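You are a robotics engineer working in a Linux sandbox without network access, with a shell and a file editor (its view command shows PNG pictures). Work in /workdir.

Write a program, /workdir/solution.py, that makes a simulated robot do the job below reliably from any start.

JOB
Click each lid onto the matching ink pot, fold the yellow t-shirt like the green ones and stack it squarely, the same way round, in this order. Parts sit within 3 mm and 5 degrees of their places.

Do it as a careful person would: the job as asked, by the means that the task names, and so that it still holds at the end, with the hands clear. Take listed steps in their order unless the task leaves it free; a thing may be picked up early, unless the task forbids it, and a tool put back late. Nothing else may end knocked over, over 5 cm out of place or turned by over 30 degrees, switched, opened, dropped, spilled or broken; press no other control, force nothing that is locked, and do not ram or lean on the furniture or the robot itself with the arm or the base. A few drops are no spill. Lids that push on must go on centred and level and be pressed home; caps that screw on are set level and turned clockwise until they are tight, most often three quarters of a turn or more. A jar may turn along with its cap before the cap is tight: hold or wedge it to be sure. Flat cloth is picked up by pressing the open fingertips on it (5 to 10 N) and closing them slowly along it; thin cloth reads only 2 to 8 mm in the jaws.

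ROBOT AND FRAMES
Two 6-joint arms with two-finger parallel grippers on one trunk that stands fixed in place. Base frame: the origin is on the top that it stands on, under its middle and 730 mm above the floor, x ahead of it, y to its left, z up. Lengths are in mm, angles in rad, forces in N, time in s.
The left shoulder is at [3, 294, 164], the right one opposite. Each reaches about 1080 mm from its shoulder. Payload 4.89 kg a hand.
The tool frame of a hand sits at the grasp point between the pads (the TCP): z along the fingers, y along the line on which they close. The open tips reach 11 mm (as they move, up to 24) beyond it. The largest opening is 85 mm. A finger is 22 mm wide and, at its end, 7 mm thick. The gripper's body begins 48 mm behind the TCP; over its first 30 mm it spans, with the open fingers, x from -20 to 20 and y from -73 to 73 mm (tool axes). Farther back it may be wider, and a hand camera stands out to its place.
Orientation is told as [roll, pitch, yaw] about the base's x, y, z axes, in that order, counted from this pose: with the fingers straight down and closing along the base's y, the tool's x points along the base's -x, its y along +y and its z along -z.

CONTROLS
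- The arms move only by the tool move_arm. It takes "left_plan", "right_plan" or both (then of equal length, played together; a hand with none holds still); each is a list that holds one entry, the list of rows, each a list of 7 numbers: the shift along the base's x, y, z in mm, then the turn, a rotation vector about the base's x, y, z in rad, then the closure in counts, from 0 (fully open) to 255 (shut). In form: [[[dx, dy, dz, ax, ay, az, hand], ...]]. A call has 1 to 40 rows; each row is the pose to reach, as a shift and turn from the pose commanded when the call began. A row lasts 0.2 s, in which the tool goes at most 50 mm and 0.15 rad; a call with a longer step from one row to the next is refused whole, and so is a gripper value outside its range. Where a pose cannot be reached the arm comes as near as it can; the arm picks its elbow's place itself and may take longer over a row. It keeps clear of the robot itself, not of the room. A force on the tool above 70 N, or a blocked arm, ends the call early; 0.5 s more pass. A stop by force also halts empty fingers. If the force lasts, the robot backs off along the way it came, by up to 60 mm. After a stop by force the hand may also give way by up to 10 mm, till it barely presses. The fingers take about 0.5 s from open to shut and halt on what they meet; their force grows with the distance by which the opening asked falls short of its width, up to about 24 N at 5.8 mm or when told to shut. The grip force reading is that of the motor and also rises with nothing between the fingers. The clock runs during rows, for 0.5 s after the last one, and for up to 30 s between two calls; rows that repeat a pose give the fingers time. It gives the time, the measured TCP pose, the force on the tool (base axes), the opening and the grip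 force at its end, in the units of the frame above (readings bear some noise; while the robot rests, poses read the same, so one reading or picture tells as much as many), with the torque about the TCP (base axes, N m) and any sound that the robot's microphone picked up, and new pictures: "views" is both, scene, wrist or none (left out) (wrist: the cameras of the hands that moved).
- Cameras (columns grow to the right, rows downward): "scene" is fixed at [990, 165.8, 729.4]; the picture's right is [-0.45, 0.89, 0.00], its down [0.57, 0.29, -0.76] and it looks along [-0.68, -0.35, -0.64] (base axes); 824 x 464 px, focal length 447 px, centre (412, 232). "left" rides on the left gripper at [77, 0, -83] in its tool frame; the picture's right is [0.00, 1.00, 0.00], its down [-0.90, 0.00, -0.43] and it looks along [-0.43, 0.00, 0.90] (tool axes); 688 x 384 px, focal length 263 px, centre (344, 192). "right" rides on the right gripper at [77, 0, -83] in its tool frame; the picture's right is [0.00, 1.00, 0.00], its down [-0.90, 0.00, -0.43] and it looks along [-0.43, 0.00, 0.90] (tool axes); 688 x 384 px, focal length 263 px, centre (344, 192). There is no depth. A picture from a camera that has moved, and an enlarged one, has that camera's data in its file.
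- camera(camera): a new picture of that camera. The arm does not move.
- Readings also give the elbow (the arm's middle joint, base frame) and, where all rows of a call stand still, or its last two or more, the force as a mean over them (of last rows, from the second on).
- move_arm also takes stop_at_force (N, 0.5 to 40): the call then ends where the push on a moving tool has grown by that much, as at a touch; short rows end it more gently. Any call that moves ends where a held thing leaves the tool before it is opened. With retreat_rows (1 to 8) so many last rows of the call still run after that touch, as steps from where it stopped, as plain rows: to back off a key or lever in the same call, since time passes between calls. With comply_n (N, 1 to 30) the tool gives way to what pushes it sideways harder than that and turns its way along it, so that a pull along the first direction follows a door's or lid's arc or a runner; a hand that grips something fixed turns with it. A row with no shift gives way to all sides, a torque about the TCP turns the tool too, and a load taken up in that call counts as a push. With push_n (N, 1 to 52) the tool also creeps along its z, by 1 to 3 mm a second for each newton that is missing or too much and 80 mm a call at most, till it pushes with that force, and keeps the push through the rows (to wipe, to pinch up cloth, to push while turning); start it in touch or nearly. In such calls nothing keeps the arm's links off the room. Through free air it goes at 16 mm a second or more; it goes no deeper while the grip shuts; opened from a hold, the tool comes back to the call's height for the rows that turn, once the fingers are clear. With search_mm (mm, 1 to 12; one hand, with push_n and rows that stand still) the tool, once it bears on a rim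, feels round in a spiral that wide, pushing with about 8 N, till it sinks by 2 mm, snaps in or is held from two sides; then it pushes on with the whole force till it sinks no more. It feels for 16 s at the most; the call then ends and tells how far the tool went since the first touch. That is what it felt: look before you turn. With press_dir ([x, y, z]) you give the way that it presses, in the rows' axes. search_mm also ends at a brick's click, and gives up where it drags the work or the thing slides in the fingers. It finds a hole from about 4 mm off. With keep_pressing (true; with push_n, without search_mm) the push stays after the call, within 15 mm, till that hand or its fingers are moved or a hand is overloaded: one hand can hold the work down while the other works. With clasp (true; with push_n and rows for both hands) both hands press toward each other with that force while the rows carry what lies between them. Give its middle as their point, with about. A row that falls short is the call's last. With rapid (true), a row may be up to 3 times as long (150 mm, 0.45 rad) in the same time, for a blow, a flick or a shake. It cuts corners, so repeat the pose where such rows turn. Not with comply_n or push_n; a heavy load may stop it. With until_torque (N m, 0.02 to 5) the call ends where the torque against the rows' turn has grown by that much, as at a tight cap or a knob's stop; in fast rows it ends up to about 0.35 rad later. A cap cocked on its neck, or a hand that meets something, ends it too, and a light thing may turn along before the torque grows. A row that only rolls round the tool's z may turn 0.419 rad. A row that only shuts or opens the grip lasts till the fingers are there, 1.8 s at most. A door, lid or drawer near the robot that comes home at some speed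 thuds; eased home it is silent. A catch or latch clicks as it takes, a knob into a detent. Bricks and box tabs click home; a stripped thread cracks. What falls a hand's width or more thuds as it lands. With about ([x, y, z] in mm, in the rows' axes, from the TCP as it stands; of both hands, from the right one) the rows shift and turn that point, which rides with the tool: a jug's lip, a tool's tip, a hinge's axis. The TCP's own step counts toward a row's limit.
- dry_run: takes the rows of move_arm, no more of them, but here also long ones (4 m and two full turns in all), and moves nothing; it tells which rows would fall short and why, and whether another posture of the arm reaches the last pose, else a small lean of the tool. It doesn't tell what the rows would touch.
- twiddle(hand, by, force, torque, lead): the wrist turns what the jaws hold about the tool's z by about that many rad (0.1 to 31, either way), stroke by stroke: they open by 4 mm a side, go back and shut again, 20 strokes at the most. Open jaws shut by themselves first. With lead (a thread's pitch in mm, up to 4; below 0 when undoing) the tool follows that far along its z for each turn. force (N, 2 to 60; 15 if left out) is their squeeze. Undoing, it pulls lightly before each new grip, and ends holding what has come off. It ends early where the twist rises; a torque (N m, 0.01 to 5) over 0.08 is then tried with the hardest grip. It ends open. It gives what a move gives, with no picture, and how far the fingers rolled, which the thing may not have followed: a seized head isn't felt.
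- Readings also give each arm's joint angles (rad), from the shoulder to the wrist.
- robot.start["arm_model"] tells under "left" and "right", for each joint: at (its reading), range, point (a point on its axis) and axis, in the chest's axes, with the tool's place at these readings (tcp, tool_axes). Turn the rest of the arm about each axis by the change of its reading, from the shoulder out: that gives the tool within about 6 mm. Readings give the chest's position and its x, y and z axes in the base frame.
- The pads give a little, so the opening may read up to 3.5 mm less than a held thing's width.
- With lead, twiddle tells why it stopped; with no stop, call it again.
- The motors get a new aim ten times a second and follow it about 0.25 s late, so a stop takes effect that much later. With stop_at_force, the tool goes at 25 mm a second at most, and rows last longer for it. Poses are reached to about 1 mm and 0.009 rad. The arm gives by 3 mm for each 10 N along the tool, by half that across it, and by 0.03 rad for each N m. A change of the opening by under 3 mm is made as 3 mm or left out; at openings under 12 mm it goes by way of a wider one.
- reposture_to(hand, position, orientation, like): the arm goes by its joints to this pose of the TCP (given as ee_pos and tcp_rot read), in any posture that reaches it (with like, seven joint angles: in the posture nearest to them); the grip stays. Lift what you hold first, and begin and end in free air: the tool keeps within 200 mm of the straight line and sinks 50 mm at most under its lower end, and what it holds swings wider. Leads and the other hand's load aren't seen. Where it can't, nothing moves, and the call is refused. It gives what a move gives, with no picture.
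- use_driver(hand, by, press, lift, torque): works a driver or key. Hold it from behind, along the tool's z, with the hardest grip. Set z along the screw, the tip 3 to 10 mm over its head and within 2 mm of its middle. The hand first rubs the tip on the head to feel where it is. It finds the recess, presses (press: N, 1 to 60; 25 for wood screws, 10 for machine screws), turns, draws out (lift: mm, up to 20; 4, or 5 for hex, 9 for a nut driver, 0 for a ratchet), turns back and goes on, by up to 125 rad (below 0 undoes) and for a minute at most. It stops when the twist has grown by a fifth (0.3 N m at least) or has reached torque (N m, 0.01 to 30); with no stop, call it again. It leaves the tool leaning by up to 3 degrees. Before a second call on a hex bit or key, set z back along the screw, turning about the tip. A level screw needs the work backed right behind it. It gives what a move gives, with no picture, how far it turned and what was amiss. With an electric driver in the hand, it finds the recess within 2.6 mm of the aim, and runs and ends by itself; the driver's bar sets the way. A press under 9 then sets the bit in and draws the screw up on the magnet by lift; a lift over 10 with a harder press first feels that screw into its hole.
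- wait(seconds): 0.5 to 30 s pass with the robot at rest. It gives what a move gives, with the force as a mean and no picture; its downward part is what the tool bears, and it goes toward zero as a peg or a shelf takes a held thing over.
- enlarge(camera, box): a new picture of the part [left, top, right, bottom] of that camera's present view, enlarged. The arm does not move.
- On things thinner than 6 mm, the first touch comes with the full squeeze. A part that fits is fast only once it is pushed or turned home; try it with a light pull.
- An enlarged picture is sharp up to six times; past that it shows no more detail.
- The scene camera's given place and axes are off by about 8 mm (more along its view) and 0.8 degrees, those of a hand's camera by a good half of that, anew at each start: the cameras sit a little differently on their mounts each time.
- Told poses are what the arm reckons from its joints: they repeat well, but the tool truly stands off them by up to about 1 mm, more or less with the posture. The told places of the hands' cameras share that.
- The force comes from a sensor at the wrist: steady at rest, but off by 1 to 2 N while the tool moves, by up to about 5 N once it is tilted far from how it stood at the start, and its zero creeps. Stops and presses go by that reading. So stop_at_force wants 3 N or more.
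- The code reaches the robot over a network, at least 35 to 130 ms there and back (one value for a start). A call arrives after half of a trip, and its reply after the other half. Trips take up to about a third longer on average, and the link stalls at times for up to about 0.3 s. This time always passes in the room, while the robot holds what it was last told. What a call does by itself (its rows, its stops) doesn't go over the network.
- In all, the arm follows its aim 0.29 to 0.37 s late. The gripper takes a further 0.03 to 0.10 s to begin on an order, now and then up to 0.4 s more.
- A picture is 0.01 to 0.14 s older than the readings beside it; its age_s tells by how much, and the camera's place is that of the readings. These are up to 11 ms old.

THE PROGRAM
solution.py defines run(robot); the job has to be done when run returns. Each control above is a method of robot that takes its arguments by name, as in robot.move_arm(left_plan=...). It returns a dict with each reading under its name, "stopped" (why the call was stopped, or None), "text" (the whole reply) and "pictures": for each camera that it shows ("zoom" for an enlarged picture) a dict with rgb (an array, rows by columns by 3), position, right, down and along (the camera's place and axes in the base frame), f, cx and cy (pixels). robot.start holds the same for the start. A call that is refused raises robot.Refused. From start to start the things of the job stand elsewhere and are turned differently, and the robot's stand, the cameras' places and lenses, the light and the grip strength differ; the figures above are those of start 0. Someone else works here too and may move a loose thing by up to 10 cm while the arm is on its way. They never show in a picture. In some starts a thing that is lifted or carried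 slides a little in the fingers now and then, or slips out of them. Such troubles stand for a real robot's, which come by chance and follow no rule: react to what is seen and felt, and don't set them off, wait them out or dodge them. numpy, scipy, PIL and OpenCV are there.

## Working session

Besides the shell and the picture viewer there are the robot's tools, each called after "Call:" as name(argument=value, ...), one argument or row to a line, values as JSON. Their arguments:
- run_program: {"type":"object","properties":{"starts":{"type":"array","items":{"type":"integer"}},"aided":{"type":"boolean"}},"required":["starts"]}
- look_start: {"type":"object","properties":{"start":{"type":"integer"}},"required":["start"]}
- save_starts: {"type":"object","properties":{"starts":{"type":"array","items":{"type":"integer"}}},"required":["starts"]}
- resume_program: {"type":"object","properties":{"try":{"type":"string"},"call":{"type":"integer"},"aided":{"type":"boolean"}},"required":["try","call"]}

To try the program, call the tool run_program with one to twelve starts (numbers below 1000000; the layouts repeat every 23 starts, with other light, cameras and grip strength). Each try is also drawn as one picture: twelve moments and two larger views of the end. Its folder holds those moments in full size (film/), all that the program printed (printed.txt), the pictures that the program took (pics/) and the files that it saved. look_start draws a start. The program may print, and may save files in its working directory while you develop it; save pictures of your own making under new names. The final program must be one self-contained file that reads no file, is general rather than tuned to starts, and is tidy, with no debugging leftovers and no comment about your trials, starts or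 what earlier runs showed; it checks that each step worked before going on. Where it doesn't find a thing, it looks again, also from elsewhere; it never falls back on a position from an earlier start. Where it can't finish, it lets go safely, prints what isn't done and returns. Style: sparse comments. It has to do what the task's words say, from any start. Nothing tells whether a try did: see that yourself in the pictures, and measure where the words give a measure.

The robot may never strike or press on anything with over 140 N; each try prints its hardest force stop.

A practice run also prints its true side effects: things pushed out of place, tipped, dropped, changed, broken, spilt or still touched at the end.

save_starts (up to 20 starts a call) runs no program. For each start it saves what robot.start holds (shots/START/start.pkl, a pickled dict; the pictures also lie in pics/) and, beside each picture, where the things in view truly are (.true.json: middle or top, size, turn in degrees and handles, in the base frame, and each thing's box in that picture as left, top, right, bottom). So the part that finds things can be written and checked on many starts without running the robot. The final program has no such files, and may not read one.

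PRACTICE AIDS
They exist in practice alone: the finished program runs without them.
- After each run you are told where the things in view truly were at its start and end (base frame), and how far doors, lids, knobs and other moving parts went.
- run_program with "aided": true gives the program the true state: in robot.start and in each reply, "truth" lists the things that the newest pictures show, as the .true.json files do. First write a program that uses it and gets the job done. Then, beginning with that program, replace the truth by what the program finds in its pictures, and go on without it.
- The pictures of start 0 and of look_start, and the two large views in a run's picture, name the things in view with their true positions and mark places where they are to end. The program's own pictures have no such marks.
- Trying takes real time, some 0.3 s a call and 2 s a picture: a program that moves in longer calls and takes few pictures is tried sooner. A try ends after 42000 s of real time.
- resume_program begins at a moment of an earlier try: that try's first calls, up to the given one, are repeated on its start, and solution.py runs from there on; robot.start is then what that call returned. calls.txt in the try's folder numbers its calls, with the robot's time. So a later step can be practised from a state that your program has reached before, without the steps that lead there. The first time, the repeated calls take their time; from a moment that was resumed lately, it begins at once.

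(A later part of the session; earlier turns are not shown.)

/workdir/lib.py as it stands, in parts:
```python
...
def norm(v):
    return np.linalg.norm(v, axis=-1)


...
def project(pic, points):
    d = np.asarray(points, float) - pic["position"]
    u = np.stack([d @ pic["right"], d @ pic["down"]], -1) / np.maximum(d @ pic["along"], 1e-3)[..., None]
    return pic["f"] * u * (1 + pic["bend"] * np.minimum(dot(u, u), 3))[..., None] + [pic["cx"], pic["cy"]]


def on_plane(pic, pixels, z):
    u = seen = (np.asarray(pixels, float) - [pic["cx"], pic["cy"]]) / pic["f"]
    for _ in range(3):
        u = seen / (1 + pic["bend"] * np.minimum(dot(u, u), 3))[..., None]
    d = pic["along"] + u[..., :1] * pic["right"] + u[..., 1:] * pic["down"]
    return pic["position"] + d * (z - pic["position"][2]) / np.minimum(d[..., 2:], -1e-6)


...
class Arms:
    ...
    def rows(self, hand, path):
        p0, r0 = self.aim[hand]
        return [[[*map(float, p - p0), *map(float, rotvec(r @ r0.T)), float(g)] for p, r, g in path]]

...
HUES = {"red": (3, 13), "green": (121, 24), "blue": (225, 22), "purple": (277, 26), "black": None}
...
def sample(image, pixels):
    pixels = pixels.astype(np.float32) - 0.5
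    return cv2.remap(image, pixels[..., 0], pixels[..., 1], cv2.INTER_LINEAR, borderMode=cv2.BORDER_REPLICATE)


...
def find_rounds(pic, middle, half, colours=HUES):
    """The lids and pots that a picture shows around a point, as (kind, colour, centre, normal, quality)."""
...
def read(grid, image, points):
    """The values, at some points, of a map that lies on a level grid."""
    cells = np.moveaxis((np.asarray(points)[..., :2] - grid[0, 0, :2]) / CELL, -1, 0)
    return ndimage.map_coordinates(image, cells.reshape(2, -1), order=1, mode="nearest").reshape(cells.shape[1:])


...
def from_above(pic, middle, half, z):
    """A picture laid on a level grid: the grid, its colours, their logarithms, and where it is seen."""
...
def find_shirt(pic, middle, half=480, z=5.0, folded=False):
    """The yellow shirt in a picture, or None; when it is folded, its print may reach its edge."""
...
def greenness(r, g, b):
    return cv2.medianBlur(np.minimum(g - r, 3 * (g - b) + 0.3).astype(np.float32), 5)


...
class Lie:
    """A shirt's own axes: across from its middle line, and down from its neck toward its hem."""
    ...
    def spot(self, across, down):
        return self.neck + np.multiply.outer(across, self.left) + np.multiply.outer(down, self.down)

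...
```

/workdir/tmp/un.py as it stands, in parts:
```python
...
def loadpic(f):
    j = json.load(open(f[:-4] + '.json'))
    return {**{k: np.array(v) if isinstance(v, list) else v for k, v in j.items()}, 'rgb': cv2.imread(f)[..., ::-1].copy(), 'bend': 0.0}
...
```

```bash
cd /workdir/tmp; cat > v16.py <<'E'
from un import *
run=sys.argv[1]; rows=[]
for s in sys.argv[2:]:
    F=sorted(glob.glob('../runs/%s_start%s/pics/*.png'%(run,s))); F=[f for f in F if 'zoom' not in f and 'scene' not in f][-13:]
    ims=[];last=None
    for f in F:
        pic=loadpic(f); c=on_plane(pic,np.array([344.,150.]),0)
        P=find_shirt(pic,c)
        if P is None or norm((P.middle-c)[:2])>110: continue
        v,u=np.mgrid[-250:250:300j,-160:160:192j]
        im=sample(pic['rgb'],project(pic,Lie(P.middle,0).spot(u,v)+5*Z))[...,::-1].copy()
        cv2.putText(im,s+' '+os.path.basename(f)[:3],(3,15),0,.5,(255,255,255),1); ims.append(im)
    ims=([0*ims[0]]*8+ims)[-8:]; rows.append(np.hstack(ims))
cv2.imwrite('a.png',np.vstack(rows))
E
python v16.py 057 277 279 282 283 284; cat ../src/e_hands.py
```

```text
# ---------------------------------------------------------------- handling cloth
# A stop on a hand's way is (x, y, z, facing, tilt): where the fingertips are, the direction along which they close,
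# and how far the fingers point back against that direction.
# A style is (flip, pitch at the pinch, pitch afterwards, share of the tilt that is made).

LEANS = (0, -0.3, 0.3, -0.6, 0.6, -0.85, 0.85)
STYLES = np.array([(flip, a, b, share) for flip in (0, 1) for a in LEANS for b in LEANS for share in (1, 0.5, 0, -0.5)
                   if abs(a - b) < 0.7])


def stop(point, z, facing, tilt=0.0):
    return np.array([point[0], point[1], z, facing, tilt], float)


def arc(start, end, facing, rise, z, tilt):
    """The stops that take an edge over a crease."""
    return np.array([stop(start + (end - start) * (1 - np.cos(np.pi * u)) / 2, rise * np.sin(np.pi * u) + z * u,
                          facing, tilt * u) for u in np.linspace(0, 1, 7)])


def along(stops, steps):
    return np.stack([np.interp(steps, np.arange(len(stops)), column) for column in np.transpose(stops)], 1)


def cloth_poses(stops, flip, pitch, share):
    """Tool poses for stops; a pitch above zero points the fingers to the right of the facing."""
    stops = np.asarray(stops, float)
    facing, tilt, pitch, flip = np.broadcast_arrays(stops[..., 3], stops[..., 4] * share, pitch, flip)
    euler = np.stack([-pitch, -tilt, facing - np.pi / 2], -1).reshape(-1, 3)
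    r = Rotation.from_euler("yxz", euler).as_matrix().reshape(facing.shape + (3, 3)) @ DOWN
    corner = np.clip(pitch / 0.3, -1, 1)[..., None] * 6 * r[..., 0]
    p = stops[..., :3] - TIP_SHUT * r[..., 2] - corner + 5 * np.abs(np.sin(pitch))[..., None] * Z
    return p, r * np.where(flip[..., None, None] > 0, [-1.0, -1.0, 1.0], 1.0)


def tip_reach(width):
    return np.sqrt(57 ** 2 - (width / 2 - 6) ** 2) - 32.4


def jaw_shift(r, facing, width, sweep):
    """How an open hand stands off so that its lower tip keeps its height and, with sweep, one tip its place."""
    shorter = (TIP_SHUT - tip_reach(width)) * r[:, 2]
    ahead = width / 2 * r[:, 1] * np.sign(r[:, 1] @ level(facing))
    return at(shorter - sweep * ahead, shorter[2] + abs(ahead[2]))


def style_costs(hand, stops, inward, strict, stiff, things):
    """For each style, the joint angles along a way that begins with a pinch, and what it costs."""
    steps = np.arange(0, len(stops) - 0.9, 0.5)
    pitch = STYLES[:, 1:2] + (STYLES[:, 2:3] - STYLES[:, 1:2]) * np.clip((steps - 1) / min(3, len(stops) - 3), 0, 1)
    share = 1 + (STYLES[:, 3:] - 1) * np.clip(steps - 1, 0, 1)
    q = joints(hand, *cloth_poses(along(stops, steps), STYLES[:, :1], pitch, share))
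    wish = 4 * STYLES[:, 1] ** 2 + 2 * (STYLES[:, 2] - inward) ** 2 + strict * (1 - STYLES[:, 3]) ** 2
    wish += stiff * (STYLES[:, 2] - STYLES[:, 1]) ** 2
    cost = np.full(len(STYLES), np.inf)
    fit = (np.nan_to_num(np.abs(np.diff(q, axis=1)).max((1, 2)), nan=9) < 2.2) & (wish < 12)
    fit &= (np.minimum(q - LIMITS[0], LIMITS[1] - q) > -0.02).all((1, 2))
    if fit.any():
        rows = q[fit].reshape(-1, 6)
        spare = np.minimum(room(hand, rows), gaps(part(limbs(hand, rows)[2], slice(4, -1)), things).min((1, 2)) - 4)
        spare = spare.reshape(fit.sum(), -1).min(1)
        cost[fit] = np.where(spare > -4, (np.maximum(20 - spare, 0) / 12) ** 2, np.inf)
    return q, cost + wish


def tips_cost(way, opening, sweep, things):
    """What it costs that the fingertips come near some things: open at the pinch, on their way and as they leave."""
    jaws = way[0, :3] + np.outer(np.array([-1, 1]) - sweep, level(way[0, 3])) * opening / 2
    points = np.vstack([jaws, way[:, :3], way[-1, :3] + 50 * np.sign(way[-1, 4]) * level(way[-1, 3]) + 8 * Z]) + 12 * Z
    spare = gaps((points[:-1], points[1:], np.full(len(points) - 1, 12.0)), things).min()
    return (min(spare, 0) / 3) ** 2 if spare > -9 else np.inf


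class Pinch:
    """One or both hands on the cloth, from the choice of their postures to letting go."""

    def __init__(self, arms, ways, things, opening=38.0, sweep=1.0, inward=0.0, strict=2.0, stiff=0.0, styles=36):
        self.arms, self.ways, self.hands = arms, {h: np.array(way) for h, way in ways.items()}, list(ways)
        self.opening, self.sweep = opening, sweep
        self.cost, self.style, self.parking, self.now, self.gone, self.trail = np.inf, {}, None, {}, 0, []
        found = {}
        for hand, way in self.ways.items():
            near = tips_cost(way, opening, sweep, things)
            if np.isinf(near):
                return
            toward = self.ways.get(OTHER[hand], way)[-1, :2] - way[-1, :2]
            above = way[0] + [*(-sweep * opening / 2 * level(way[0, 3])[:2]), 80, 0, 0]
            after = way[-1] + [*(48 * np.sign(way[-1, 4]) * level(way[-1, 3])[:2]), 80, 0, 0]
            side = np.sign(toward @ level(way[-1, 3] - np.pi / 2)[:2])
            q, cost = style_costs(hand, np.vstack([above, way, after]), inward * side, strict, stiff, things)
            for angles in (angles for which, angles in arms.refused if which == hand):
                cost = cost + 5 * np.exp(-(np.nan_to_num(norm(q - angles), nan=9).min(1) / 0.25) ** 2)
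            cost = cost + near + 0.05 * np.nan_to_num(np.abs(q[:, 0] - arms.angles(hand)).sum(1))
            found[hand] = [(cost[k], k, q[k]) for k in np.argsort(cost)[:styles] if np.isfinite(cost[k])]
            if not found[hand]:
                return
        hand, other = self.hands[0], OTHER[self.hands[0]]
        partners = found.get(other, [(0, None, arms.angles(other))] + [(0.4, a, parked(a)) for a in PARKING])
        first = [(cost, k, part(limbs(hand, q)[2], slice(1, None))) for cost, k, q in found[hand]]
        second = [(cost, k, limbs(other, q)[2]) for cost, k, q in partners]
        for (a, k, body), (b, j, beside) in sorted(product(first, second), key=lambda ab: ab[0][0] + ab[1][0]):
            if a + b >= self.cost:
                break
            spare = gaps(body, beside).min() - 24
            cost = a + b + (max(20 - spare, 0) / 12) ** 2
            if spare > -4 and cost < self.cost:
                self.cost, self.style = cost, {hand: STYLES[k]}
                if other in ways:
                    self.style[other] = STYLES[j]
                else:
                    self.parking = j

    def poses(self, hand, stops, gone):
        flip, pitch, later, share = self.style[hand]
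        pitch = pitch + (later - pitch) * np.clip(gone / min(3, len(self.ways[hand]) - 1), 0, 1)
        return cloth_poses(stops, flip, pitch, 1 + (share - 1) * np.clip(gone, 0, 1))

    def opened(self, hand, width):
        p, r = self.poses(hand, self.ways[hand][0], 0)
        return p + jaw_shift(r, self.ways[hand][0, 3], width, self.sweep), r, counts(width)

    def approach(self):
        """Brings the open hands over their places; true if the arms can go the whole way from there."""
        arms = self.arms
        low = {h: self.opened(h, self.opening) for h in self.hands}
        above = {h: (p + 75 * Z, r, grip) for h, (p, r, grip) in low.items()}
        if self.parking is not None:
            spot, axes, _ = limbs(OTHER[self.hands[0]], parked(self.parking))
            above[OTHER[self.hands[0]]] = (spot[0], axes[0], None)
        if not arms.travel_both(above):
            return False
        steps = np.arange(0, len(self.ways[self.hands[0]]) - 0.9, 0.5)
        return arms.possible({h: [low[h], *((*pose, 255.0) for pose in zip(*self.poses(h, along(way, steps), steps)))]
                              for h, way in self.ways.items()})

    def take(self, push=7.0, depth=8.0):
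        """Presses the open fingertips on the cloth and shuts them along it; true if every hand holds some."""
        arms = self.arms
        widths = np.r_[self.opening, np.linspace(self.opening, 0, int(np.ceil(self.opening / 11)) + 1), 0]
        rows = {h: [self.opened(h, width) for width in widths] for h in self.hands}
        self.now = {h: self.ways[h][0] for h in self.hands}
        if arms.follow(arms.route({h: [(rows[h][0][0] + (depth + z) * Z,) for z in (18, 0)] for h in self.hands}, 30)):
            grips = [counts(self.opening)] + [grip for *_, grip in rows[self.hands[0]]]
            paths = {h: [(p + depth * Z, r, grip) for (p, r, _), grip in zip(path, grips)] for h, path in rows.items()}
            arms.follow(paths, push_n=push, press_dir=[0.0, 0.0, -1.0])
        say('pinch', {h: (self.style[h], self.tips(h), arms.width(h)) for h in self.hands}, odd(arms.last))  # dev
        return self.holding()

    def holders(self):
        return [h for h in self.hands if 1.0 < self.arms.width(h) < 30 and self.arms.grip[h] > 250]

    def holding(self):
        return self.holders() == self.hands

    def play(self, ways, step, ramp=3, onward=1, finish=False, **options):
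        """Goes through stops, easing in and out; with finish, also after one of the hands has lost the cloth."""
        arms = self.arms
        ways = {h: np.vstack([self.now[h], ways[h]]) for h in self.hands}
        count = len(ways[self.hands[0]])
        fine = np.linspace(0, count - 1, 8 * count - 7)
        legs = []
        for hand, way in ways.items():
            p, r = self.poses(hand, along(way, fine), self.gone + onward * fine)
            legs += [norm(np.diff(p, axis=0)) / step, norm(rotvec(r[1:] @ r[:-1].transpose(0, 2, 1))) / 0.135]
        clock = np.r_[0, np.cumsum(np.max(legs, 0) + 1e-6)]
        n = 1
        while (pace := np.minimum(np.minimum(np.arange(n) + 1, n - np.arange(n)) / ramp, 1)).sum() < clock[-1]:
            n += 1
        steps = np.interp(np.cumsum(pace) / pace.sum() * clock[-1], clock, fine)
        poses = {h: self.poses(h, along(way, steps), self.gone + onward * steps) for h, way in ways.items()}
        row = 0
        for _ in self.hands:
            rows = {h: [(*pose, 255.0) for pose in zip(p[row:], r[row:])] for h, (p, r) in poses.items()}
            lead = arms.route({h: [path[0]] for h, path in rows.items()})
            done = arms.follow({h: lead[h] + path[1:] for h, path in rows.items()}, **options)
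            say('move', done, {h: (self.tips(h), arms.width(h), arms.force(h)) for h in self.hands}, odd(arms.last))  # dev
            row = n - 1 if done else int(np.argmin(sum(norm(p - arms.pos(h)) for h, (p, _) in poses.items())))
            if not (finish and "left the tool" in arms.last["text"] and self.holders()):
                break
        self.trail += [{h: (p[k], r[k], 255.0) for h, (p, r) in poses.items()} for k in range(row + 1)]
        self.gone += onward * (count - 1)
        self.now = {h: along(way, steps)[row] for h, way in ways.items()}
        return done and self.holding()

    def move(self, step, until=None, **options):
        """Goes on through the planned stops; true if the cloth is still held."""
        return self.play({h: way[self.gone + 1:until and until + 1] for h, way in self.ways.items()}, step, **options)

    def apart(self, stops, hand):
        d = stops[hand] - stops[OTHER[hand]]
        return d * [1, 1, 0, 0, 0] / norm(d[..., :2])[..., None]

    def stretch(self, most):
        """Draws the hands apart till the cloth is taut, to some width at most; gives the width."""
        spare = (most - norm((self.now["left"] - self.now["right"])[:2])) / 2
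        if spare > 2:
            self.play({h: [self.now[h] + spare * self.apart(self.now, h)] for h in HANDS}, 5, 1, 0, stop_at_force=3.5)
        return norm(self.tips("left") - self.tips("right"))

    def widen(self, width):
        """Sets how far apart the hands are at the stops still to come."""
        extra = (width - norm((self.ways["left"] - self.ways["right"])[:, :2]))[:, None] / 2
        self.ways = {h: way + extra * self.apart(self.ways, h) for h, way in self.ways.items()}

    def undo(self):
        """Goes back the way it came, and lets go there."""
        arms = self.arms
        if self.trail and self.holders():
            if arms.follow(arms.route({h: [rows[h] for rows in self.trail[::-1]] for h in self.hands})):
                self.now = {h: way[0] * [1, 1, 1, 1, 0] for h, way in self.ways.items()}
        self.release()

    def tips(self, hand):
        p, r = self.arms.pose(hand)
        flip, _, pitch, _ = self.style[hand]
        return p + TIP_SHUT * r[:, 2] + (1 - 2 * flip) * np.clip(pitch / 0.3, -1, 1) * 6 * r[:, 0]

    def release(self, opening=26.0, floor=0.0):
        """Opens, and draws the lower finger out from under the cloth."""
        arms, ways = self.arms, {}
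        for hand, (*_, facing, tilt) in self.now.items():
            p, r = arms.aim[hand]
            low = (p + TIP_SHUT * r[:, 2])[2] - (opening / 2 + 7) * abs(r[2, 1]) - 11 * abs(r[2, 0])
            p = p + max(0.0, floor + 2 - low) * Z
            away = 40 * np.sign(tilt) * bool(self.trail) * level(facing)
            ways[hand] = [(p, r, counts(opening)), (p, r), (p + away + 6 * Z, r), (p + away + 70 * Z, r)]
        if ways:
            arms.follow(arms.route(ways, 25))
        self.now = {}


def pinch(arms, things, *ways, **options):
    """The better way to share one or two ways between the hands."""
    orders = [(h,) for h in HANDS] if len(ways) == 1 else [HANDS, HANDS[::-1]]
    choices = [Pinch(arms, dict(zip(order, ways)), things, **options) for order in orders]
    return min(choices, key=lambda choice: choice.cost)
```

View /workdir/tmp/a.png

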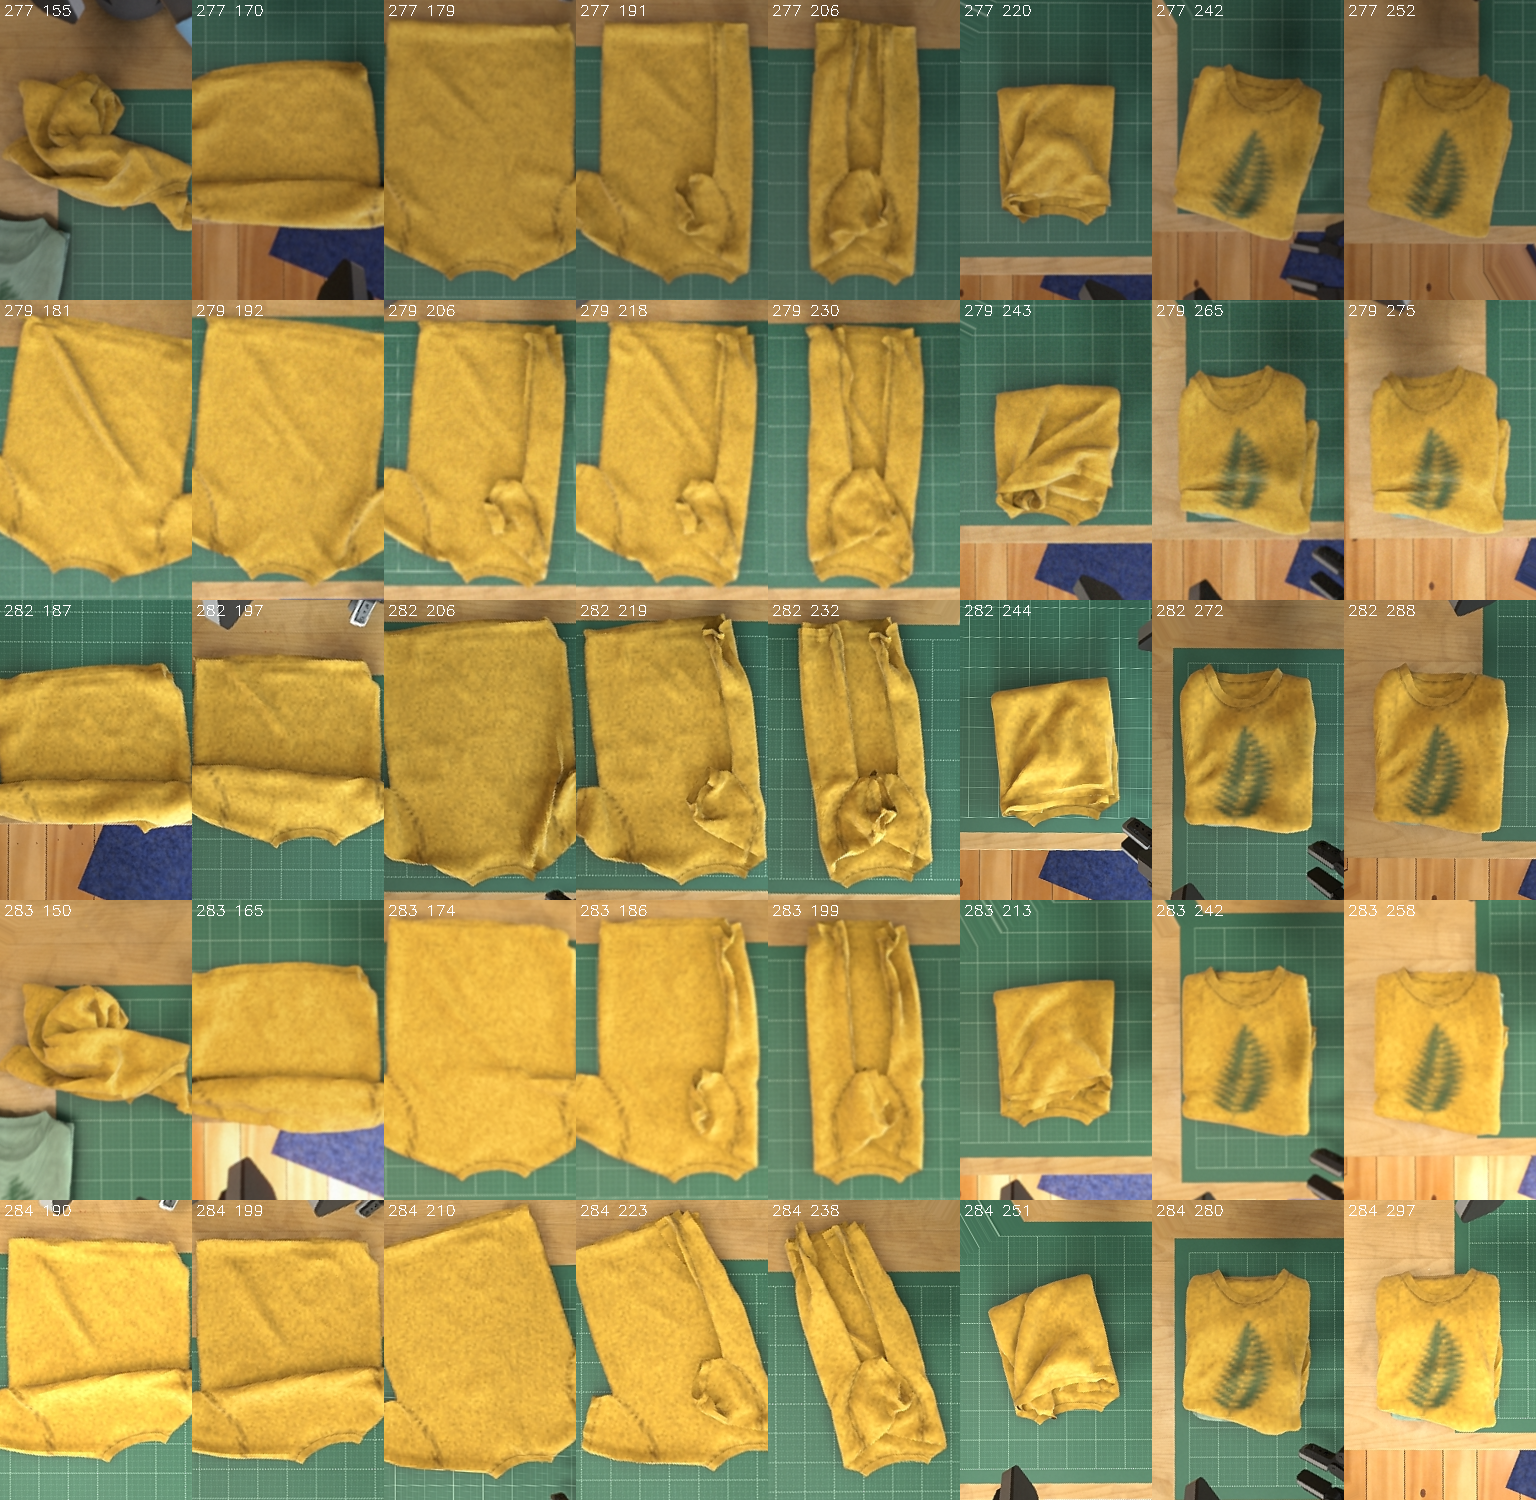

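```bash
cd /workdir/tmp; grep -h -A12 "^strip" ../runs/056_start254/printed.txt | cut -c1-330 | head -16; cat > v17.py <<'E'
import re,glob,numpy as np
np.set_printoptions(precision=2,suppress=True,linewidth=200)
num=lambda s:[float(x) for x in re.findall(r'-?\d+\.?\d*(?:e-?\d+)?',s.replace('float64','').replace('float32',''))]
for f in sorted(glob.glob('../runs/05[12456]_start*/printed.txt')):
    L=open(f).read().splitlines()
    k=[i for i,l in enumerate(L) if l.startswith('strip')]
    if not k: continue
    L=L[k[-1]:]
    g=lambda w:next((l for l in L if l.startswith(w)),None)
    if not g('bundle'): continue
    st,bu=num(g('strip')),num(g('bundle')); p=g('pinch')
    l,r=[num(p.split("'%s'"%h)[1])[:8] for h in ('left','right')]
    print(f[8:20],'strip %.0f %.0f skew %+.0f'%(st[0],st[1],st[7]-st[4]),'| bundle %.0f %.0f skew %+3.0f'%(bu[0],bu[1],bu[7]-bu[4]),'| L',l[:4],l[7],'R',r[:4],r[7])
E
python v17.py
```

```text
(no output)
```

```bash
cd /workdir/tmp; ls ../runs/056_start254/ | grep -v pkl; F=$(ls ../runs/056_start254/ | grep -i log | head -1); grep -h -A12 "strip" ../runs/056_start254/$F | cut -c1-330 | tail -16
```

```text
calls.txt
cov.txt
film
film.png
log.txt
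pics
printed.txt
solution.py
z_04hang.png
z_12halfway.png
z_27carry.png
z_30end.png
[3270] strip 433.4423022193778 172.68778367715896 {1: (np.float64(79.09331844149989), np.float64(431.5620518009357)), -1: (np.float64(-81.88711666149769), np.float64(425.9744542623098))}
[3275] ready 4.034641974701889
[3339] pinch {'right': (array([ 1. ,  0.3, -0.3,  1. ]), array([ 278.2, -250.8,    7.5]), 3.6), 'left': (array([0. , 0.6, 0.6, 1. ]), array([ 293. , -112.9,    5.3]), 3.6)} []
[3384] move True {'right': (array([ 367.6, -249.8,  125.7]), 3.1, array([-0.7, -0.9, -0.1])), 'left': (array([ 379.7, -118.4,  128. ]), 3.6, array([-0.1,  2.3, -1.1]))} []
[3404] move True {'right': (array([ 366.4, -258.8,  125.6]), 3.1, array([-0.3, -0.6,  0.2])), 'left': (array([ 380.8, -109.9,  128.4]), 3.6, array([-0.5,  1.8, -1.3]))} []
[3480] move True {'right': (array([ 637.3, -276.7,   27.5]), 2.9, array([-1.8, -1.1,  1. ])), 'left': (array([ 641.7, -131.1,   28.3]), 3.6, array([0.2, 1.7, 0.4]))} []
[3516] look 13 half t=541 0.0 {'top_z': 47.0, 'own_corners': [[683.0, -237.0, 6.0], [666.0, -169.0, 13.0], [589.0, -218.0, 17.0], [594.0, -160.0, 22.0]], 'lies_open': 0.26, 'neck': [677.0, -201.0, 2.0]}
[3516] bundle 218.2629931722459 178.52155511357483 {1: (np.float64(90.01442204440644), np.float64(205.36542175400612)), -1: (np.float64(-92.2620104391035), np.float64(208.1088952138598))}
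[3520] pile 0.84 [ 562.2 -621.6] -6.5 [([564.0, -623.0], -7.0), ([566.0, -620.0], -9.0)]
[3546] moves 8.798231381349273 (array([-59.6,   6.7,  -0. ]), array([ 24.7, 218.6,   0. ]))
[3581] shove right True [-59.6   6.7  -0. ] [ 2.4 -0.7  2.4] []
[3603] shove right True [ 24.7 218.6   0. ] [ 0.7 -2.6 -0.3] []
[3608] pile 0.66 [ 527.2 -402. ] -6.9 [([528.0, -400.0], -7.0), ([529.0, -396.0], -10.0)]
```

```bash
cd /workdir/tmp; cat > v17.py <<'E'
import re,glob,sys,numpy as np
np.set_printoptions(precision=2,suppress=True,linewidth=200)
num=lambda s:[float(x) for x in re.findall(r'-?\d+\.?\d*(?:e-?\d+)?',s.replace('float64','').replace('float32',''))]
R=[]
for f in sorted(glob.glob('../runs/%s_start*/log.txt'%sys.argv[1])):
    L=[l.split('] ',1)[-1] for l in open(f).read().splitlines()]
    k=[i for i,l in enumerate(L) if l.startswith('strip')]
    if not k: continue
    L=L[k[-1]:]
    g=lambda w:[l for l in L if l.startswith(w)]
    if not g('bundle'): continue
    st,bu,en=num(g('strip')[0]),num(g('bundle')[0]),num(g('bundle')[-1]); p=g('pinch')[0]
    l,r=[num(p.split("'%s'"%h)[1])[:8] for h in ('left','right')]
    wl,wr=[num(g('move')[2].split("'%s'"%h)[1])[3] for h in ('left','right')]
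    R.append((bu[7]-bu[4],f[8:20],'strip %.0f %.0f skew %+3.0f'%(st[0],st[1],st[7]-st[4]),'| bundle %.0f %.0f skew %+3.0f end %+3.0f'%(bu[0],bu[1],bu[7]-bu[4],en[4]-en[7]),'| L',l[:4],l[7],wl,'R',r[:4],r[7],wr))
for x in sorted(R): print(*x[1:])
print(np.mean([x[0] for x in R]))
E
python v17.py "05[2456]"
```

```text
Traceback (most recent call last):
  File "/workdir/tmp/v17.py", line 14, in <module>
    wl,wr=[num(g('move')[2].split("'%s'"%h)[1])[3] for h in ('left','right')]
               ~~~~~~~~~~~~~~~~~~~~~~~~~~~~^^^
IndexError: list index out of range
```

```bash
cd /workdir/tmp; sed -i "s/    if not g('bundle'): continue/    if not g('bundle') or len(g('move'))<3 or \"'left'\" not in g('move')[2] or \"'right'\" not in g('move')[2]: continue/" v17.py; python v17.py "05[2456]"
```

```text
052_start201 strip 435 188 skew  -9 | bundle 225 188 skew -10 end  -3 | L [0.0, 0.3, 0.6, 1.0] 3.9 3.6 R [1.0, -0.3, -0.3, 0.5] 3.3 2.7
052_start193 strip 430 188 skew  -7 | bundle 216 191 skew  -9 end  +5 | L [0.0, 0.3, 0.3, 1.0] 3.1 3.1 R [1.0, -0.3, -0.3, 1.0] 3.6 3.6
056_start261 strip 433 177 skew  -3 | bundle 225 181 skew  -8 end  -1 | L [0.0, 0.6, 0.6, 0.5] 8.3 4.0 R [1.0, 0.0, -0.3, 1.0] 2.5 2.5
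052_start202 strip 428 191 skew  -9 | bundle 214 195 skew  -8 end  +6 | L [0.0, 0.3, 0.3, 0.5] 3.2 3.2 R [1.0, -0.3, -0.3, 0.5] 3.5 3.5
054_start227 strip 429 173 skew +16 | bundle 223 179 skew  -5 end  -3 | L [1.0, 0.6, 0.6, 1.0] 3.5 3.1 R [1.0, 0.0, -0.3, 1.0] 6.3 5.2
054_start224 strip 427 176 skew  +0 | bundle 220 180 skew  -4 end  +8 | L [0.0, 0.6, 0.6, 0.5] 2.4 2.4 R [1.0, 0.3, -0.3, 1.0] 4.1 3.5
056_start274 strip 444 176 skew -11 | bundle 215 181 skew  -4 end  +2 | L [0.0, 0.3, 0.6, 0.0] 8.5 3.1 R [1.0, -0.3, -0.6, 1.0] 3.1 2.7
056_start256 strip 444 186 skew -10 | bundle 227 193 skew  -3 end  +8 | L [0.0, 0.6, 0.3, 1.0] 3.6 3.2 R [1.0, 0.3, -0.3, 1.0] 2.0 2.0
054_start223 strip 445 169 skew -12 | bundle 225 175 skew  -1 end  -2 | L [0.0, 0.3, 0.3, 1.0] 3.2 3.2 R [1.0, -0.3, -0.3, 0.5] 2.4 2.4
056_start255 strip 439 176 skew  +1 | bundle 216 182 skew  -1 end  +1 | L [0.0, 0.3, 0.6, 1.0] 2.4 2.4 R [1.0, -0.3, -0.3, 1.0] 3.6 3.6
056_start257 strip 440 172 skew -20 | bundle 220 174 skew  -1 end  -1 | L [0.0, 0.6, 0.6, 1.0] 2.3 2.3 R [1.0, 0.0, -0.3, 1.0] 2.6 2.6
056_start259 strip 435 183 skew  -8 | bundle 219 183 skew  -0 end  +6 | L [0.0, 0.3, 0.6, 1.0] 3.2 3.2 R [1.0, -0.3, -0.3, 0.5] 2.3 2.3
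052_start199 strip 443 177 skew -13 | bundle 212 183 skew  -0 end  +6 | L [0.0, -0.6, -0.3, 1.0] 3.3 2.6 R [1.0, 0.6, 0.6, 1.0] 3.6 3.3
056_start272 strip 432 176 skew  -9 | bundle 218 176 skew  -0 end  +0 | L [0.0, 0.6, 0.6, 1.0] 7.7 3.5 R [1.0, 0.3, -0.3, 1.0] 3.2 3.2
052_start200 strip 436 183 skew  -1 | bundle 221 188 skew  -0 end  -4 | L [0.0, 0.3, 0.3, 1.0] 3.1 2.5 R [1.0, -0.3, -0.3, 0.5] 1.9 1.9
056_start275 strip 429 174 skew  +1 | bundle 226 186 skew  +0 end  +6 | L [0.0, 0.3, 0.6, 0.5] 2.8 2.4 R [1.0, -0.3, -0.3, 1.0] 3.2 2.8
054_start220 strip 441 184 skew -10 | bundle 219 191 skew  +1 end  +7 | L [0.0, 0.6, 0.6, 0.5] 4.8 4.4 R [1.0, 0.3, -0.3, 1.0] 2.5 2.5
052_start198 strip 437 171 skew  -3 | bundle 217 172 skew  +1 end  +5 | L [0.0, 0.6, 0.6, 0.5] 4.3 4.0 R [1.0, 0.0, -0.3, 1.0] 3.7 3.1
056_start254 strip 433 173 skew  -6 | bundle 218 179 skew  +3 end  +2 | L [0.0, 0.6, 0.6, 1.0] 3.6 3.6 R [1.0, 0.3, -0.3, 1.0] 3.6 2.9
054_start222 strip 437 180 skew -10 | bundle 224 200 skew  +4 end +11 | L [0.0, -0.6, -0.3, 1.0] 1.6 1.6 R [1.0, 0.3, 0.6, 1.0] 2.3 2.3
054_start225 strip 435 176 skew  +5 | bundle 220 182 skew  +4 end +11 | L [0.0, 0.6, 0.6, 0.5] 4.3 3.5 R [1.0, 0.0, -0.3, 1.0] 2.3 2.3
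052_start203 strip 438 180 skew  -8 | bundle 218 188 skew  +4 end  +6 | L [0.0, 0.6, 0.6, 1.0] 2.4 2.4 R [1.0, 0.3, -0.3, 1.0] 2.4 2.4
052_start196 strip 431 178 skew -15 | bundle 222 183 skew  +7 end +21 | L [0.0, 0.6, 0.3, 1.0] 3.1 2.7 R [1.0, 0.3, -0.3, 1.0] 2.3 2.3
054_start216 strip 434 175 skew -17 | bundle 227 180 skew  +8 end  +1 | L [0.0, 0.6, 0.6, 1.0] 2.4 1.9 R [1.0, 0.0, -0.3, 1.0] 3.6 3.6
054_start218 strip 432 186 skew  -3 | bundle 216 187 skew  +8 end  +8 | L [0.0, 0.6, 0.6, 1.0] 4.8 3.9 R [1.0, 0.3, -0.3, 1.0] 3.6 3.6
056_start258 strip 436 171 skew -11 | bundle 218 178 skew  +8 end  +5 | L [0.0, -0.3, -0.3, 0.5] 3.6 3.6 R [1.0, 0.6, 0.8, 1.0] 3.2 2.9
054_start221 strip 439 177 skew  +1 | bundle 213 179 skew  +9 end  +7 | L [0.0, 0.6, 0.6, 0.5] 3.6 3.6 R [1.0, 0.3, -0.3, 1.0] 3.2 2.9
054_start219 strip 432 186 skew  -5 | bundle 222 195 skew  +9 end -46 | L [0.0, 0.3, 0.3, 1.0] 3.6 3.6 R [1.0, -0.3, -0.3, 1.0] 3.6 3.2
056_start260 strip 436 189 skew  +1 | bundle 225 188 skew  +9 end  +4 | L [0.0, 0.6, 0.6, 1.0] 4.4 4.4 R [1.0, 0.0, -0.3, 1.0] 2.7 2.7
052_start192 strip 434 194 skew -18 | bundle 224 190 skew +11 end +16 | L [0.0, 0.6, 0.6, 1.0] 2.0 2.0 R [1.0, 0.3, -0.3, 1.0] 3.2 3.2
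056_start253 strip 430 161 skew  -1 | bundle 226 170 skew +11 end -43 | L [1.0, 0.8, 0.6, 1.0] 1.9 1.9 R [1.0, 0.3, -0.3, 1.0] 3.2 3.2
052_start195 strip 436 182 skew  +6 | bundle 215 193 skew +15 end +13 | L [0.0, 0.6, 0.3, 1.0] 2.9 2.9 R [1.0, 0.3, -0.3, 1.0] 2.9 2.4
052_start194 strip 432 174 skew  +2 | bundle 216 186 skew +21 end +20 | L [0.0, 0.6, 0.3, 1.0] 2.9 2.9 R [1.0, 0.3, -0.3, 1.0] 3.2 2.9
054_start217 strip 443 168 skew  +1 | bundle 219 199 skew +26 end +27 | L [0.0, 0.6, 0.3, 1.0] 1.9 1.5 R [1.0, 0.3, -0.3, 1.0] 2.2 2.2
2.99549451587281
```

```bash
cd /workdir; sed -n 1,215p src/c_lids.py
```

```text
# ---------------------------------------------------------------- closing the pots

TIP_HOLDING, TIP_SHUT = 23.4, 24.3
PITCHES, TURN_FROM, TURN_TO = (0.0, 0.25, 0.5, 0.75), -0.8, 1.4
STUDY = ((0.1, 0, 0), (0.45, -2.1, -1.2), (0.45, 0, 0), (0.45, 2.1, 1.2),  # slant, side and spin of each view
         (0.5, 3.1, 0), (0.3, 1, -0.6), (0.3, -1, 2), (0.2, 2, -2))
ANY_YAW = [(yaw, 0) for yaw in np.arange(24) * np.pi / 12]
SURVEY = ((430, 130), (200, 200), (660, 100), (400, -150), (400, 400), (150, 50))


def lid_grasp(top, normal, yaw, pitch):
    """The pose that holds a lid by its sides; a leaning hand takes it with the pads' lower corners."""
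    r = tip_to(normal) @ tool(yaw, pitch)
    inset = 8 * np.clip(pitch / 0.6, -1, 1)
    return top + normal * (-8.5 + (11 - abs(inset)) * abs(np.sin(pitch))) - TIP_HOLDING * r[:, 2] + inset * r[:, 0], r


def hover(p, r):
    return p - 80 * r[:, 2] - 8 * r[:, 0]


class Pots:
    def __init__(self, arms):
        self.arms = arms
        self.pots, self.lids, self.was, self.order, self.closed = {}, {}, {}, [], set()
        self.normal, self.looks, self.upturned, self.doubted = Z, 0, False, np.inf

    def along(self):
        return unit(self.pots[self.order[-1]] - self.pots[self.order[0]])

    def off_strip(self, p):
        d = (p - self.pots[self.order[2]])[..., :2]
        along = unit(self.along()[:2])
        return norm(d - np.clip(dot(d, along), -110, 110)[..., None] * along)

    def note_lids(self, rounds):
        for _, colour, centre, _, quality in sorted(rounds, key=lambda f: (f[0] == "lid", f[4])):
            if quality > 0.7 and colour not in self.closed and 25 < self.off_strip(centre) < 450:
                if colour not in self.lids or norm((self.lids[colour][0] - centre)[:2]) > 8:
                    self.lids[colour] = at(centre, HEIGHT["lid"]), Z

    def study(self, hand, middle, along):
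        """Looks at the strip from several sides, which also tells the error of the hand's camera."""
        slots = middle + PITCH * np.arange(-4, 5)[:, None] * along
        spin = heading(middle - BASES[hand])
        votes, row, seen, rounds, views = np.zeros((9, 5)), slice(2, 7), [], [], 0
        for slant, side, extra in STUDY:
            if views >= 4 and np.all(votes[row].max(1) > 1.4):
                break
            if not self.arms.view(slots[row][2], 300, (hand,), slant, spin + side, spin + extra):
                continue
            pic = self.arms.picture(hand)
            found = [f for f in find_rounds(pic, middle, (300, 300)) if f[4] > 0.7]
            pots = [(norm(slots - f[2]).argmin(), f) for f in found if f[0] == "pot" and norm(slots - f[2]).min() < 20]
            for k, f in pots:
                votes[k, list(HUES).index(f[1])] += f[4]
            seen += [(f[:2], pic, f[2]) for f in found]
            rounds += found
            views += len(pots) >= 2
            row = max((slice(k, k + 5) for k in (2, 1, 3, 0, 4)), key=lambda part: votes[part].max(0).sum())
        places, ranks = slots[row], linear_sum_assignment(-votes[row])
        if views < 3 or np.any(votes[row][ranks] == 0):
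            return False
        self.order = [list(HUES)[k] for k in ranks[1]]
        self.pots = dict(zip(self.order, places))
        self.note_lids(rounds)
        known = {"pot": self.pots, "lid": {colour: lid[0] for colour, lid in self.lids.items()}}
        seen = [s for s in seen if s[0][1] in known[s[0][0]] and norm(s[2] - known[s[0][0]][s[0][1]]) < 20]
        error, true = calibrate(seen, self.order)
        self.arms.mount[hand] = self.arms.mount[hand] + error
        keys = [key for key, _, _ in seen]
        sure = [k for k, colour in enumerate(self.order) if keys.count(("pot", colour)) > 1]
        if len(sure) < 3:
            return False
        step, first = np.polyfit(sure, [true["pot", self.order[k]] for k in sure], 1)
        self.pots = {colour: first + k * step for k, colour in enumerate(self.order)}
        self.lids.update({colour: (at(p, 14), Z) for (kind, colour), p in true.items()
                          if kind == "lid" and keys.count((kind, colour)) > 1})
        say('study', hand, views, len(seen), error[:3], error[6:] * 100, first, step, len(self.lids))  # dev
        return True

    def survey(self):
        for spot in SURVEY * 2:
            hand = self.arms.view(at(spot, 20), 480)
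            strip = hand and find_strip(find_rounds(self.arms.picture(hand), spot, (450, 450)))
            if strip and self.study("left", *strip[:2]):
                self.study("right", self.pots[self.order[2]], self.along())
                return
        raise Unfinished("the ink pots were not found")

    def follow_strip(self, hands):
        """Finds the strip again, with or without lids on it."""
        for distance, slant, side in ((330, 0.2, 0), (330, 0.45, 2), (450, 0.45, -2)):
            middle = self.pots[self.order[2]]
            hand = self.arms.view(middle, distance, hands, slant, side)
            if not hand:
                continue
            pic = self.arms.picture(hand)
            rounds = [(self.order.index(f[1]), on_plane(pic, project(pic, f[2]), middle[2] + 2 * (f[0] == "lid")))
                      for f in find_rounds(pic, middle, (280, 280)) if (f[0] == "lid") == (f[1] in self.closed)]
            lines = [(p - i * (q - p) / (j - i), (q - p) / (j - i)) for i, p in rounds for j, q in rounds
                     if i < j and abs(norm(q - p) / (j - i) - PITCH) < 3]
            support = [len({k for k, p in rounds if norm(first + k * step - p) < 5}) for first, step in lines]
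            if support and max(support) >= 3:
                first, step = lines[int(np.argmax(support))]
                self.pots = {colour: at(first + k * step, middle[2]) for k, colour in enumerate(self.order)}
                return

    def measure_lid(self, hand, colour, guess, heights=()):
        """Measures a lid near a guess in a close picture, and notes it if it is there."""
        pic = self.arms.close_up(hand, guess, 34 + 8 * len(heights))
        guesses = [guess] + [on_plane(pic, project(pic, guess), z) for z in heights]
        fits = [fit_lid(pic, g, np.eye(3), np.array([8, 8, 5, 0.4, 0.4])) for g in guesses]
        top, normal, merit = max(fits, key=lambda f: f[2])
        face = sample(pic["rgb"], circle(pic, [4.0, 8, 12, 16], top, normal))
        tints = {c: np.percentile(tint(face, c), 80) for c in HUES if c != "black"}
        shown = max(tints, key=tints.get) if max(tints.values()) > 0.2 else "black"
        say('lid', colour, shown, hand, top, round(np.degrees(np.arccos(normal[2])), 1), round(merit, 2), 'err', self.arms.err(colour, top, normal), 'hollow %.2f' % hollowness(pic, top, normal), normal[:2] * 57.3)  # dev
        snap('lid_%s_%d' % (colour, self.arms.last['time_s']), pic)  # dev
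        if merit < 0.47 or shown not in (colour, "black"):
            return False
        self.lids[colour] = top, normal if normal[2] < np.cos(0.12) else Z
        self.upturned = hollowness(pic, top, normal) > 0.13
        return True

    def examine(self, colour, hand):
        """Measures a lid that leans or seems upturned from three sides, since one steep view can mislead."""
        top, found = self.lids[colour][0], []
        for side in (0, 2.1, 4.2):
            hand = self.arms.view(top, 190, (hand, OTHER[hand]), 0.5, side) or hand
            if self.measure_lid(hand, colour, top):
                found.append(np.r_[np.ravel(self.lids[colour]), self.upturned])
        if found:
            middle = np.median(found, 0)
            self.lids[colour], self.upturned = (middle[:3], unit(middle[3:6])), middle[6] > 0.5

    def spot_lid(self, hand, colour, spot, span):
        """Looks for a lid in all that a hand's camera sees."""
        pic = self.arms.picture(hand)
        rounds = find_rounds(pic, spot, (span, span))
        self.note_lids([f for f in rounds if f[1] != colour and f[0] == "lid" and f[4] > 0.8])
        guesses = [on_plane(pic, project(pic, f[2]), 13) for f in sorted(rounds, key=lambda f: -f[4])
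                   if f[1] == colour and (f[0] == "lid" or self.off_strip(f[2]) > 25)]
        return any(self.measure_lid(hand, colour, guess, (28, 43)) for guess in guesses[:2])

    def search_lid(self, colour, near):
        """Looks for a lid where it was last, round the strip and then all over the table."""
        middle = self.pots[self.order[2]]
        around = [(middle + 170 * level(heading(self.along()) + a), 330) for a in (1.3, -1.3, 0, 3.1, 2.2, -2.2)]
        spots = [(near, 260), (near, 330)] + around + [(spot, 430) for spot in SURVEY]
        for spot, distance in spots:
            self.looks += 1
            hand = self.arms.view(at(spot, 10), distance, HANDS, 0.3, 2.4 * self.looks)
            if hand and self.spot_lid(hand, colour, spot, distance):
                return True
        return False

    def finger_room(self, colour, p, r):
        corners = np.array([p + r @ [x, s * y, z]
                            for x in (-11, 0, 11) for s in (-1, 1) for y, z in ((26, 21), (34, 21), (40, 0))])
        others = [norm((corners - top)[:, :2]).min() - 18 for c, (top, _) in self.lids.items() if c != colour]
        return min(self.off_strip(corners).min() - 20, 5 * corners[:, 2].min(), *others)

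    def rate_grasps(self, hand, poses):
        ways, axes = np.array([[hover(p, r), p] for p, r in poses]), np.array([[r] for _, r in poses])
        return self.arms.rate(hand, ways, axes)

    def set_downs(self, hand, top, normal, pitch, yaws):
        """The best way to bring a held lid to a place: its cost, the yaw and the other arm's parking."""
        cost, parking = self.rate_grasps(hand, [lid_grasp(top, normal, yaw, pitch) for yaw, _ in yaws])
        cost = cost + [extra for _, extra in yaws]
        return cost.min(), yaws[cost.argmin()][0], parking[cost.argmin()]

    def pot_yaws(self):
        return [(heading(self.along()) + flip + off, 2 * off ** 2)
                for flip in (0, np.pi) for off in (0, -0.3, 0.3, -0.6, 0.6)]

    def choose_grasp(self, colour, top, normal):
        """Hand, yaw, pitch and parking for a lid, and whether it has to be passed on to the other hand."""
        yaws = np.arange(24) * np.pi / 12
        choices = []
        for hand in HANDS:
            for pitch in (TURN_FROM,) if self.upturned else PITCHES:
                poses = [lid_grasp(top, normal, yaw, pitch) for yaw in yaws]
                cost, parking = self.rate_grasps(hand, poses)
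                spare = np.array([self.finger_room(colour, p, r) for p, r in poses])
                cost = cost + (np.maximum(8 - spare, 0) / 5) ** 2 + 3 * pitch + 0.5 * (hand == "right")
                cost += 40 * (np.cos(yaws) * normal[1] - np.sin(yaws) * normal[0]) ** 2
                cost += 0.15 * np.abs(wrap(yaws - heading(self.along()), np.pi))
                k = cost.argmin()
                if np.isfinite(cost[k]):
                    if self.upturned:
                        onward = self.topplings(hand)
                    else:
                        onward = self.set_downs(hand, self.pots[colour] + 3 * Z, Z, pitch, self.pot_yaws())
                    choices.append((cost[k] + min(onward[0], 8), hand, yaws[k], pitch, parking[k], onward[0] > 8))
        return min(choices)[1:] if choices else None

    def holding(self, hand):
        return 31 < self.arms.width(hand) < 41

    def approach(self, colour):
        """Brings a hand over a lid and measures it from there; gives the grasp."""
        arms, examined, self.upturned = self.arms, False, False
        for _ in range(6):
            if colour not in self.lids and not self.search_lid(colour, self.was.get(colour, self.pots[colour])):
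                raise Unfinished(f"the {colour} lid was not found")
            top, normal = self.lids.pop(colour)
            self.was[colour] = top
            choice = self.choose_grasp(colour, top, normal)
            if not choice:
                continue
            hand, yaw, pitch, parking, _ = choice
```

```bash
cd /workdir/tmp; cat > v18.py <<'E'
from un import *
import collections
def cast(pic,w,g):
    return {**pic,'rgb':np.clip(pic['rgb']*np.exp([w/2,g,-w/2]),0,255).astype(np.uint8)}
def warm(pic,c):
    grid, rgb, (r,g,b), seen = from_above(pic, c, 500, 0.0)
    gg=cv2.GaussianBlur(greenness(r,g,b)*seen,None,6); return .85*(np.median((r-b)[gg>=np.percentile(gg,97)])+.24)
P=[]
for d in sorted(glob.glob('../runs/05[37]_start*'))[int(sys.argv[1])::2]:
    F=[f for f in sorted(glob.glob(d+'/pics/0[01]*_left.png')) if '/000' not in f]
    if len(F)<4: continue
    p0=loadpic(F[0]); w0=warm(p0,on_plane(p0,np.array([344.,192.]),0))
    for f in F[2:4]:
        pic=loadpic(f); P.append((d[8:],pic,on_plane(pic,np.array([344.,192.]),20),w0))
print(sorted({(round(float(p[3]),2),p[0][-3:]) for p in P}))
for WG in (None,(.22,-.04),(.3,0.03),(-.2,.04),(-.28,-.03)):
    n=collections.Counter()
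    for d,pic,c,w0 in P:
        if WG: pic=cast(pic,WG[0]-w0,WG[1])
        for k in {f[:2] for f in find_rounds(pic,c,(300,300)) if f[4]>.7}: n[k]+=1
    print(WG,len(P),[[n[k,c] for c in HUES] for k in ('lid','pot')],flush=True)
E
python v18.py 0 > o1.txt & python v18.py 1 > o2.txt; wait; cat o1.txt o2.txt
```

```text
[(-0.02, '278'), (-0.02, '282'), (-0.02, '286'), (-0.01, '212'), (0.0, '280'), (-0.0, '284'), (0.02, '208'), (0.03, '204'), (0.03, '276'), (0.06, '206'), (0.08, '214'), (0.09, '210')]
None 24 [[22, 24, 21, 24, 24], [24, 24, 23, 24, 23]]
(0.22, -0.04) 24 [[22, 19, 18, 21, 24], [24, 16, 18, 21, 23]]
(0.3, 0.03) 24 [[23, 20, 17, 9, 24], [24, 16, 19, 21, 23]]
(-0.2, 0.04) 24 [[22, 22, 21, 24, 22], [24, 23, 24, 24, 23]]
(-0.28, -0.03) 24 [[23, 18, 22, 24, 22], [23, 21, 23, 24, 23]]
[(-0.07, '209'), (-0.06, '277'), (-0.03, '207'), (-0.01, '211'), (0.0, '205'), (0.02, '279'), (0.04, '281'), (0.07, '215'), (0.07, '283'), (0.07, '285'), (0.09, '287'), (0.11, '213')]
None 24 [[24, 23, 22, 24, 22], [23, 23, 23, 23, 23]]
(0.22, -0.04) 24 [[24, 21, 20, 22, 23], [23, 17, 18, 21, 23]]
(0.3, 0.03) 24 [[23, 21, 20, 17, 24], [23, 17, 18, 20, 23]]
(-0.2, 0.04) 24 [[23, 23, 22, 22, 22], [23, 22, 24, 23, 24]]
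(-0.28, -0.03) 24 [[22, 21, 22, 24, 23], [23, 19, 24, 23, 24]]
```

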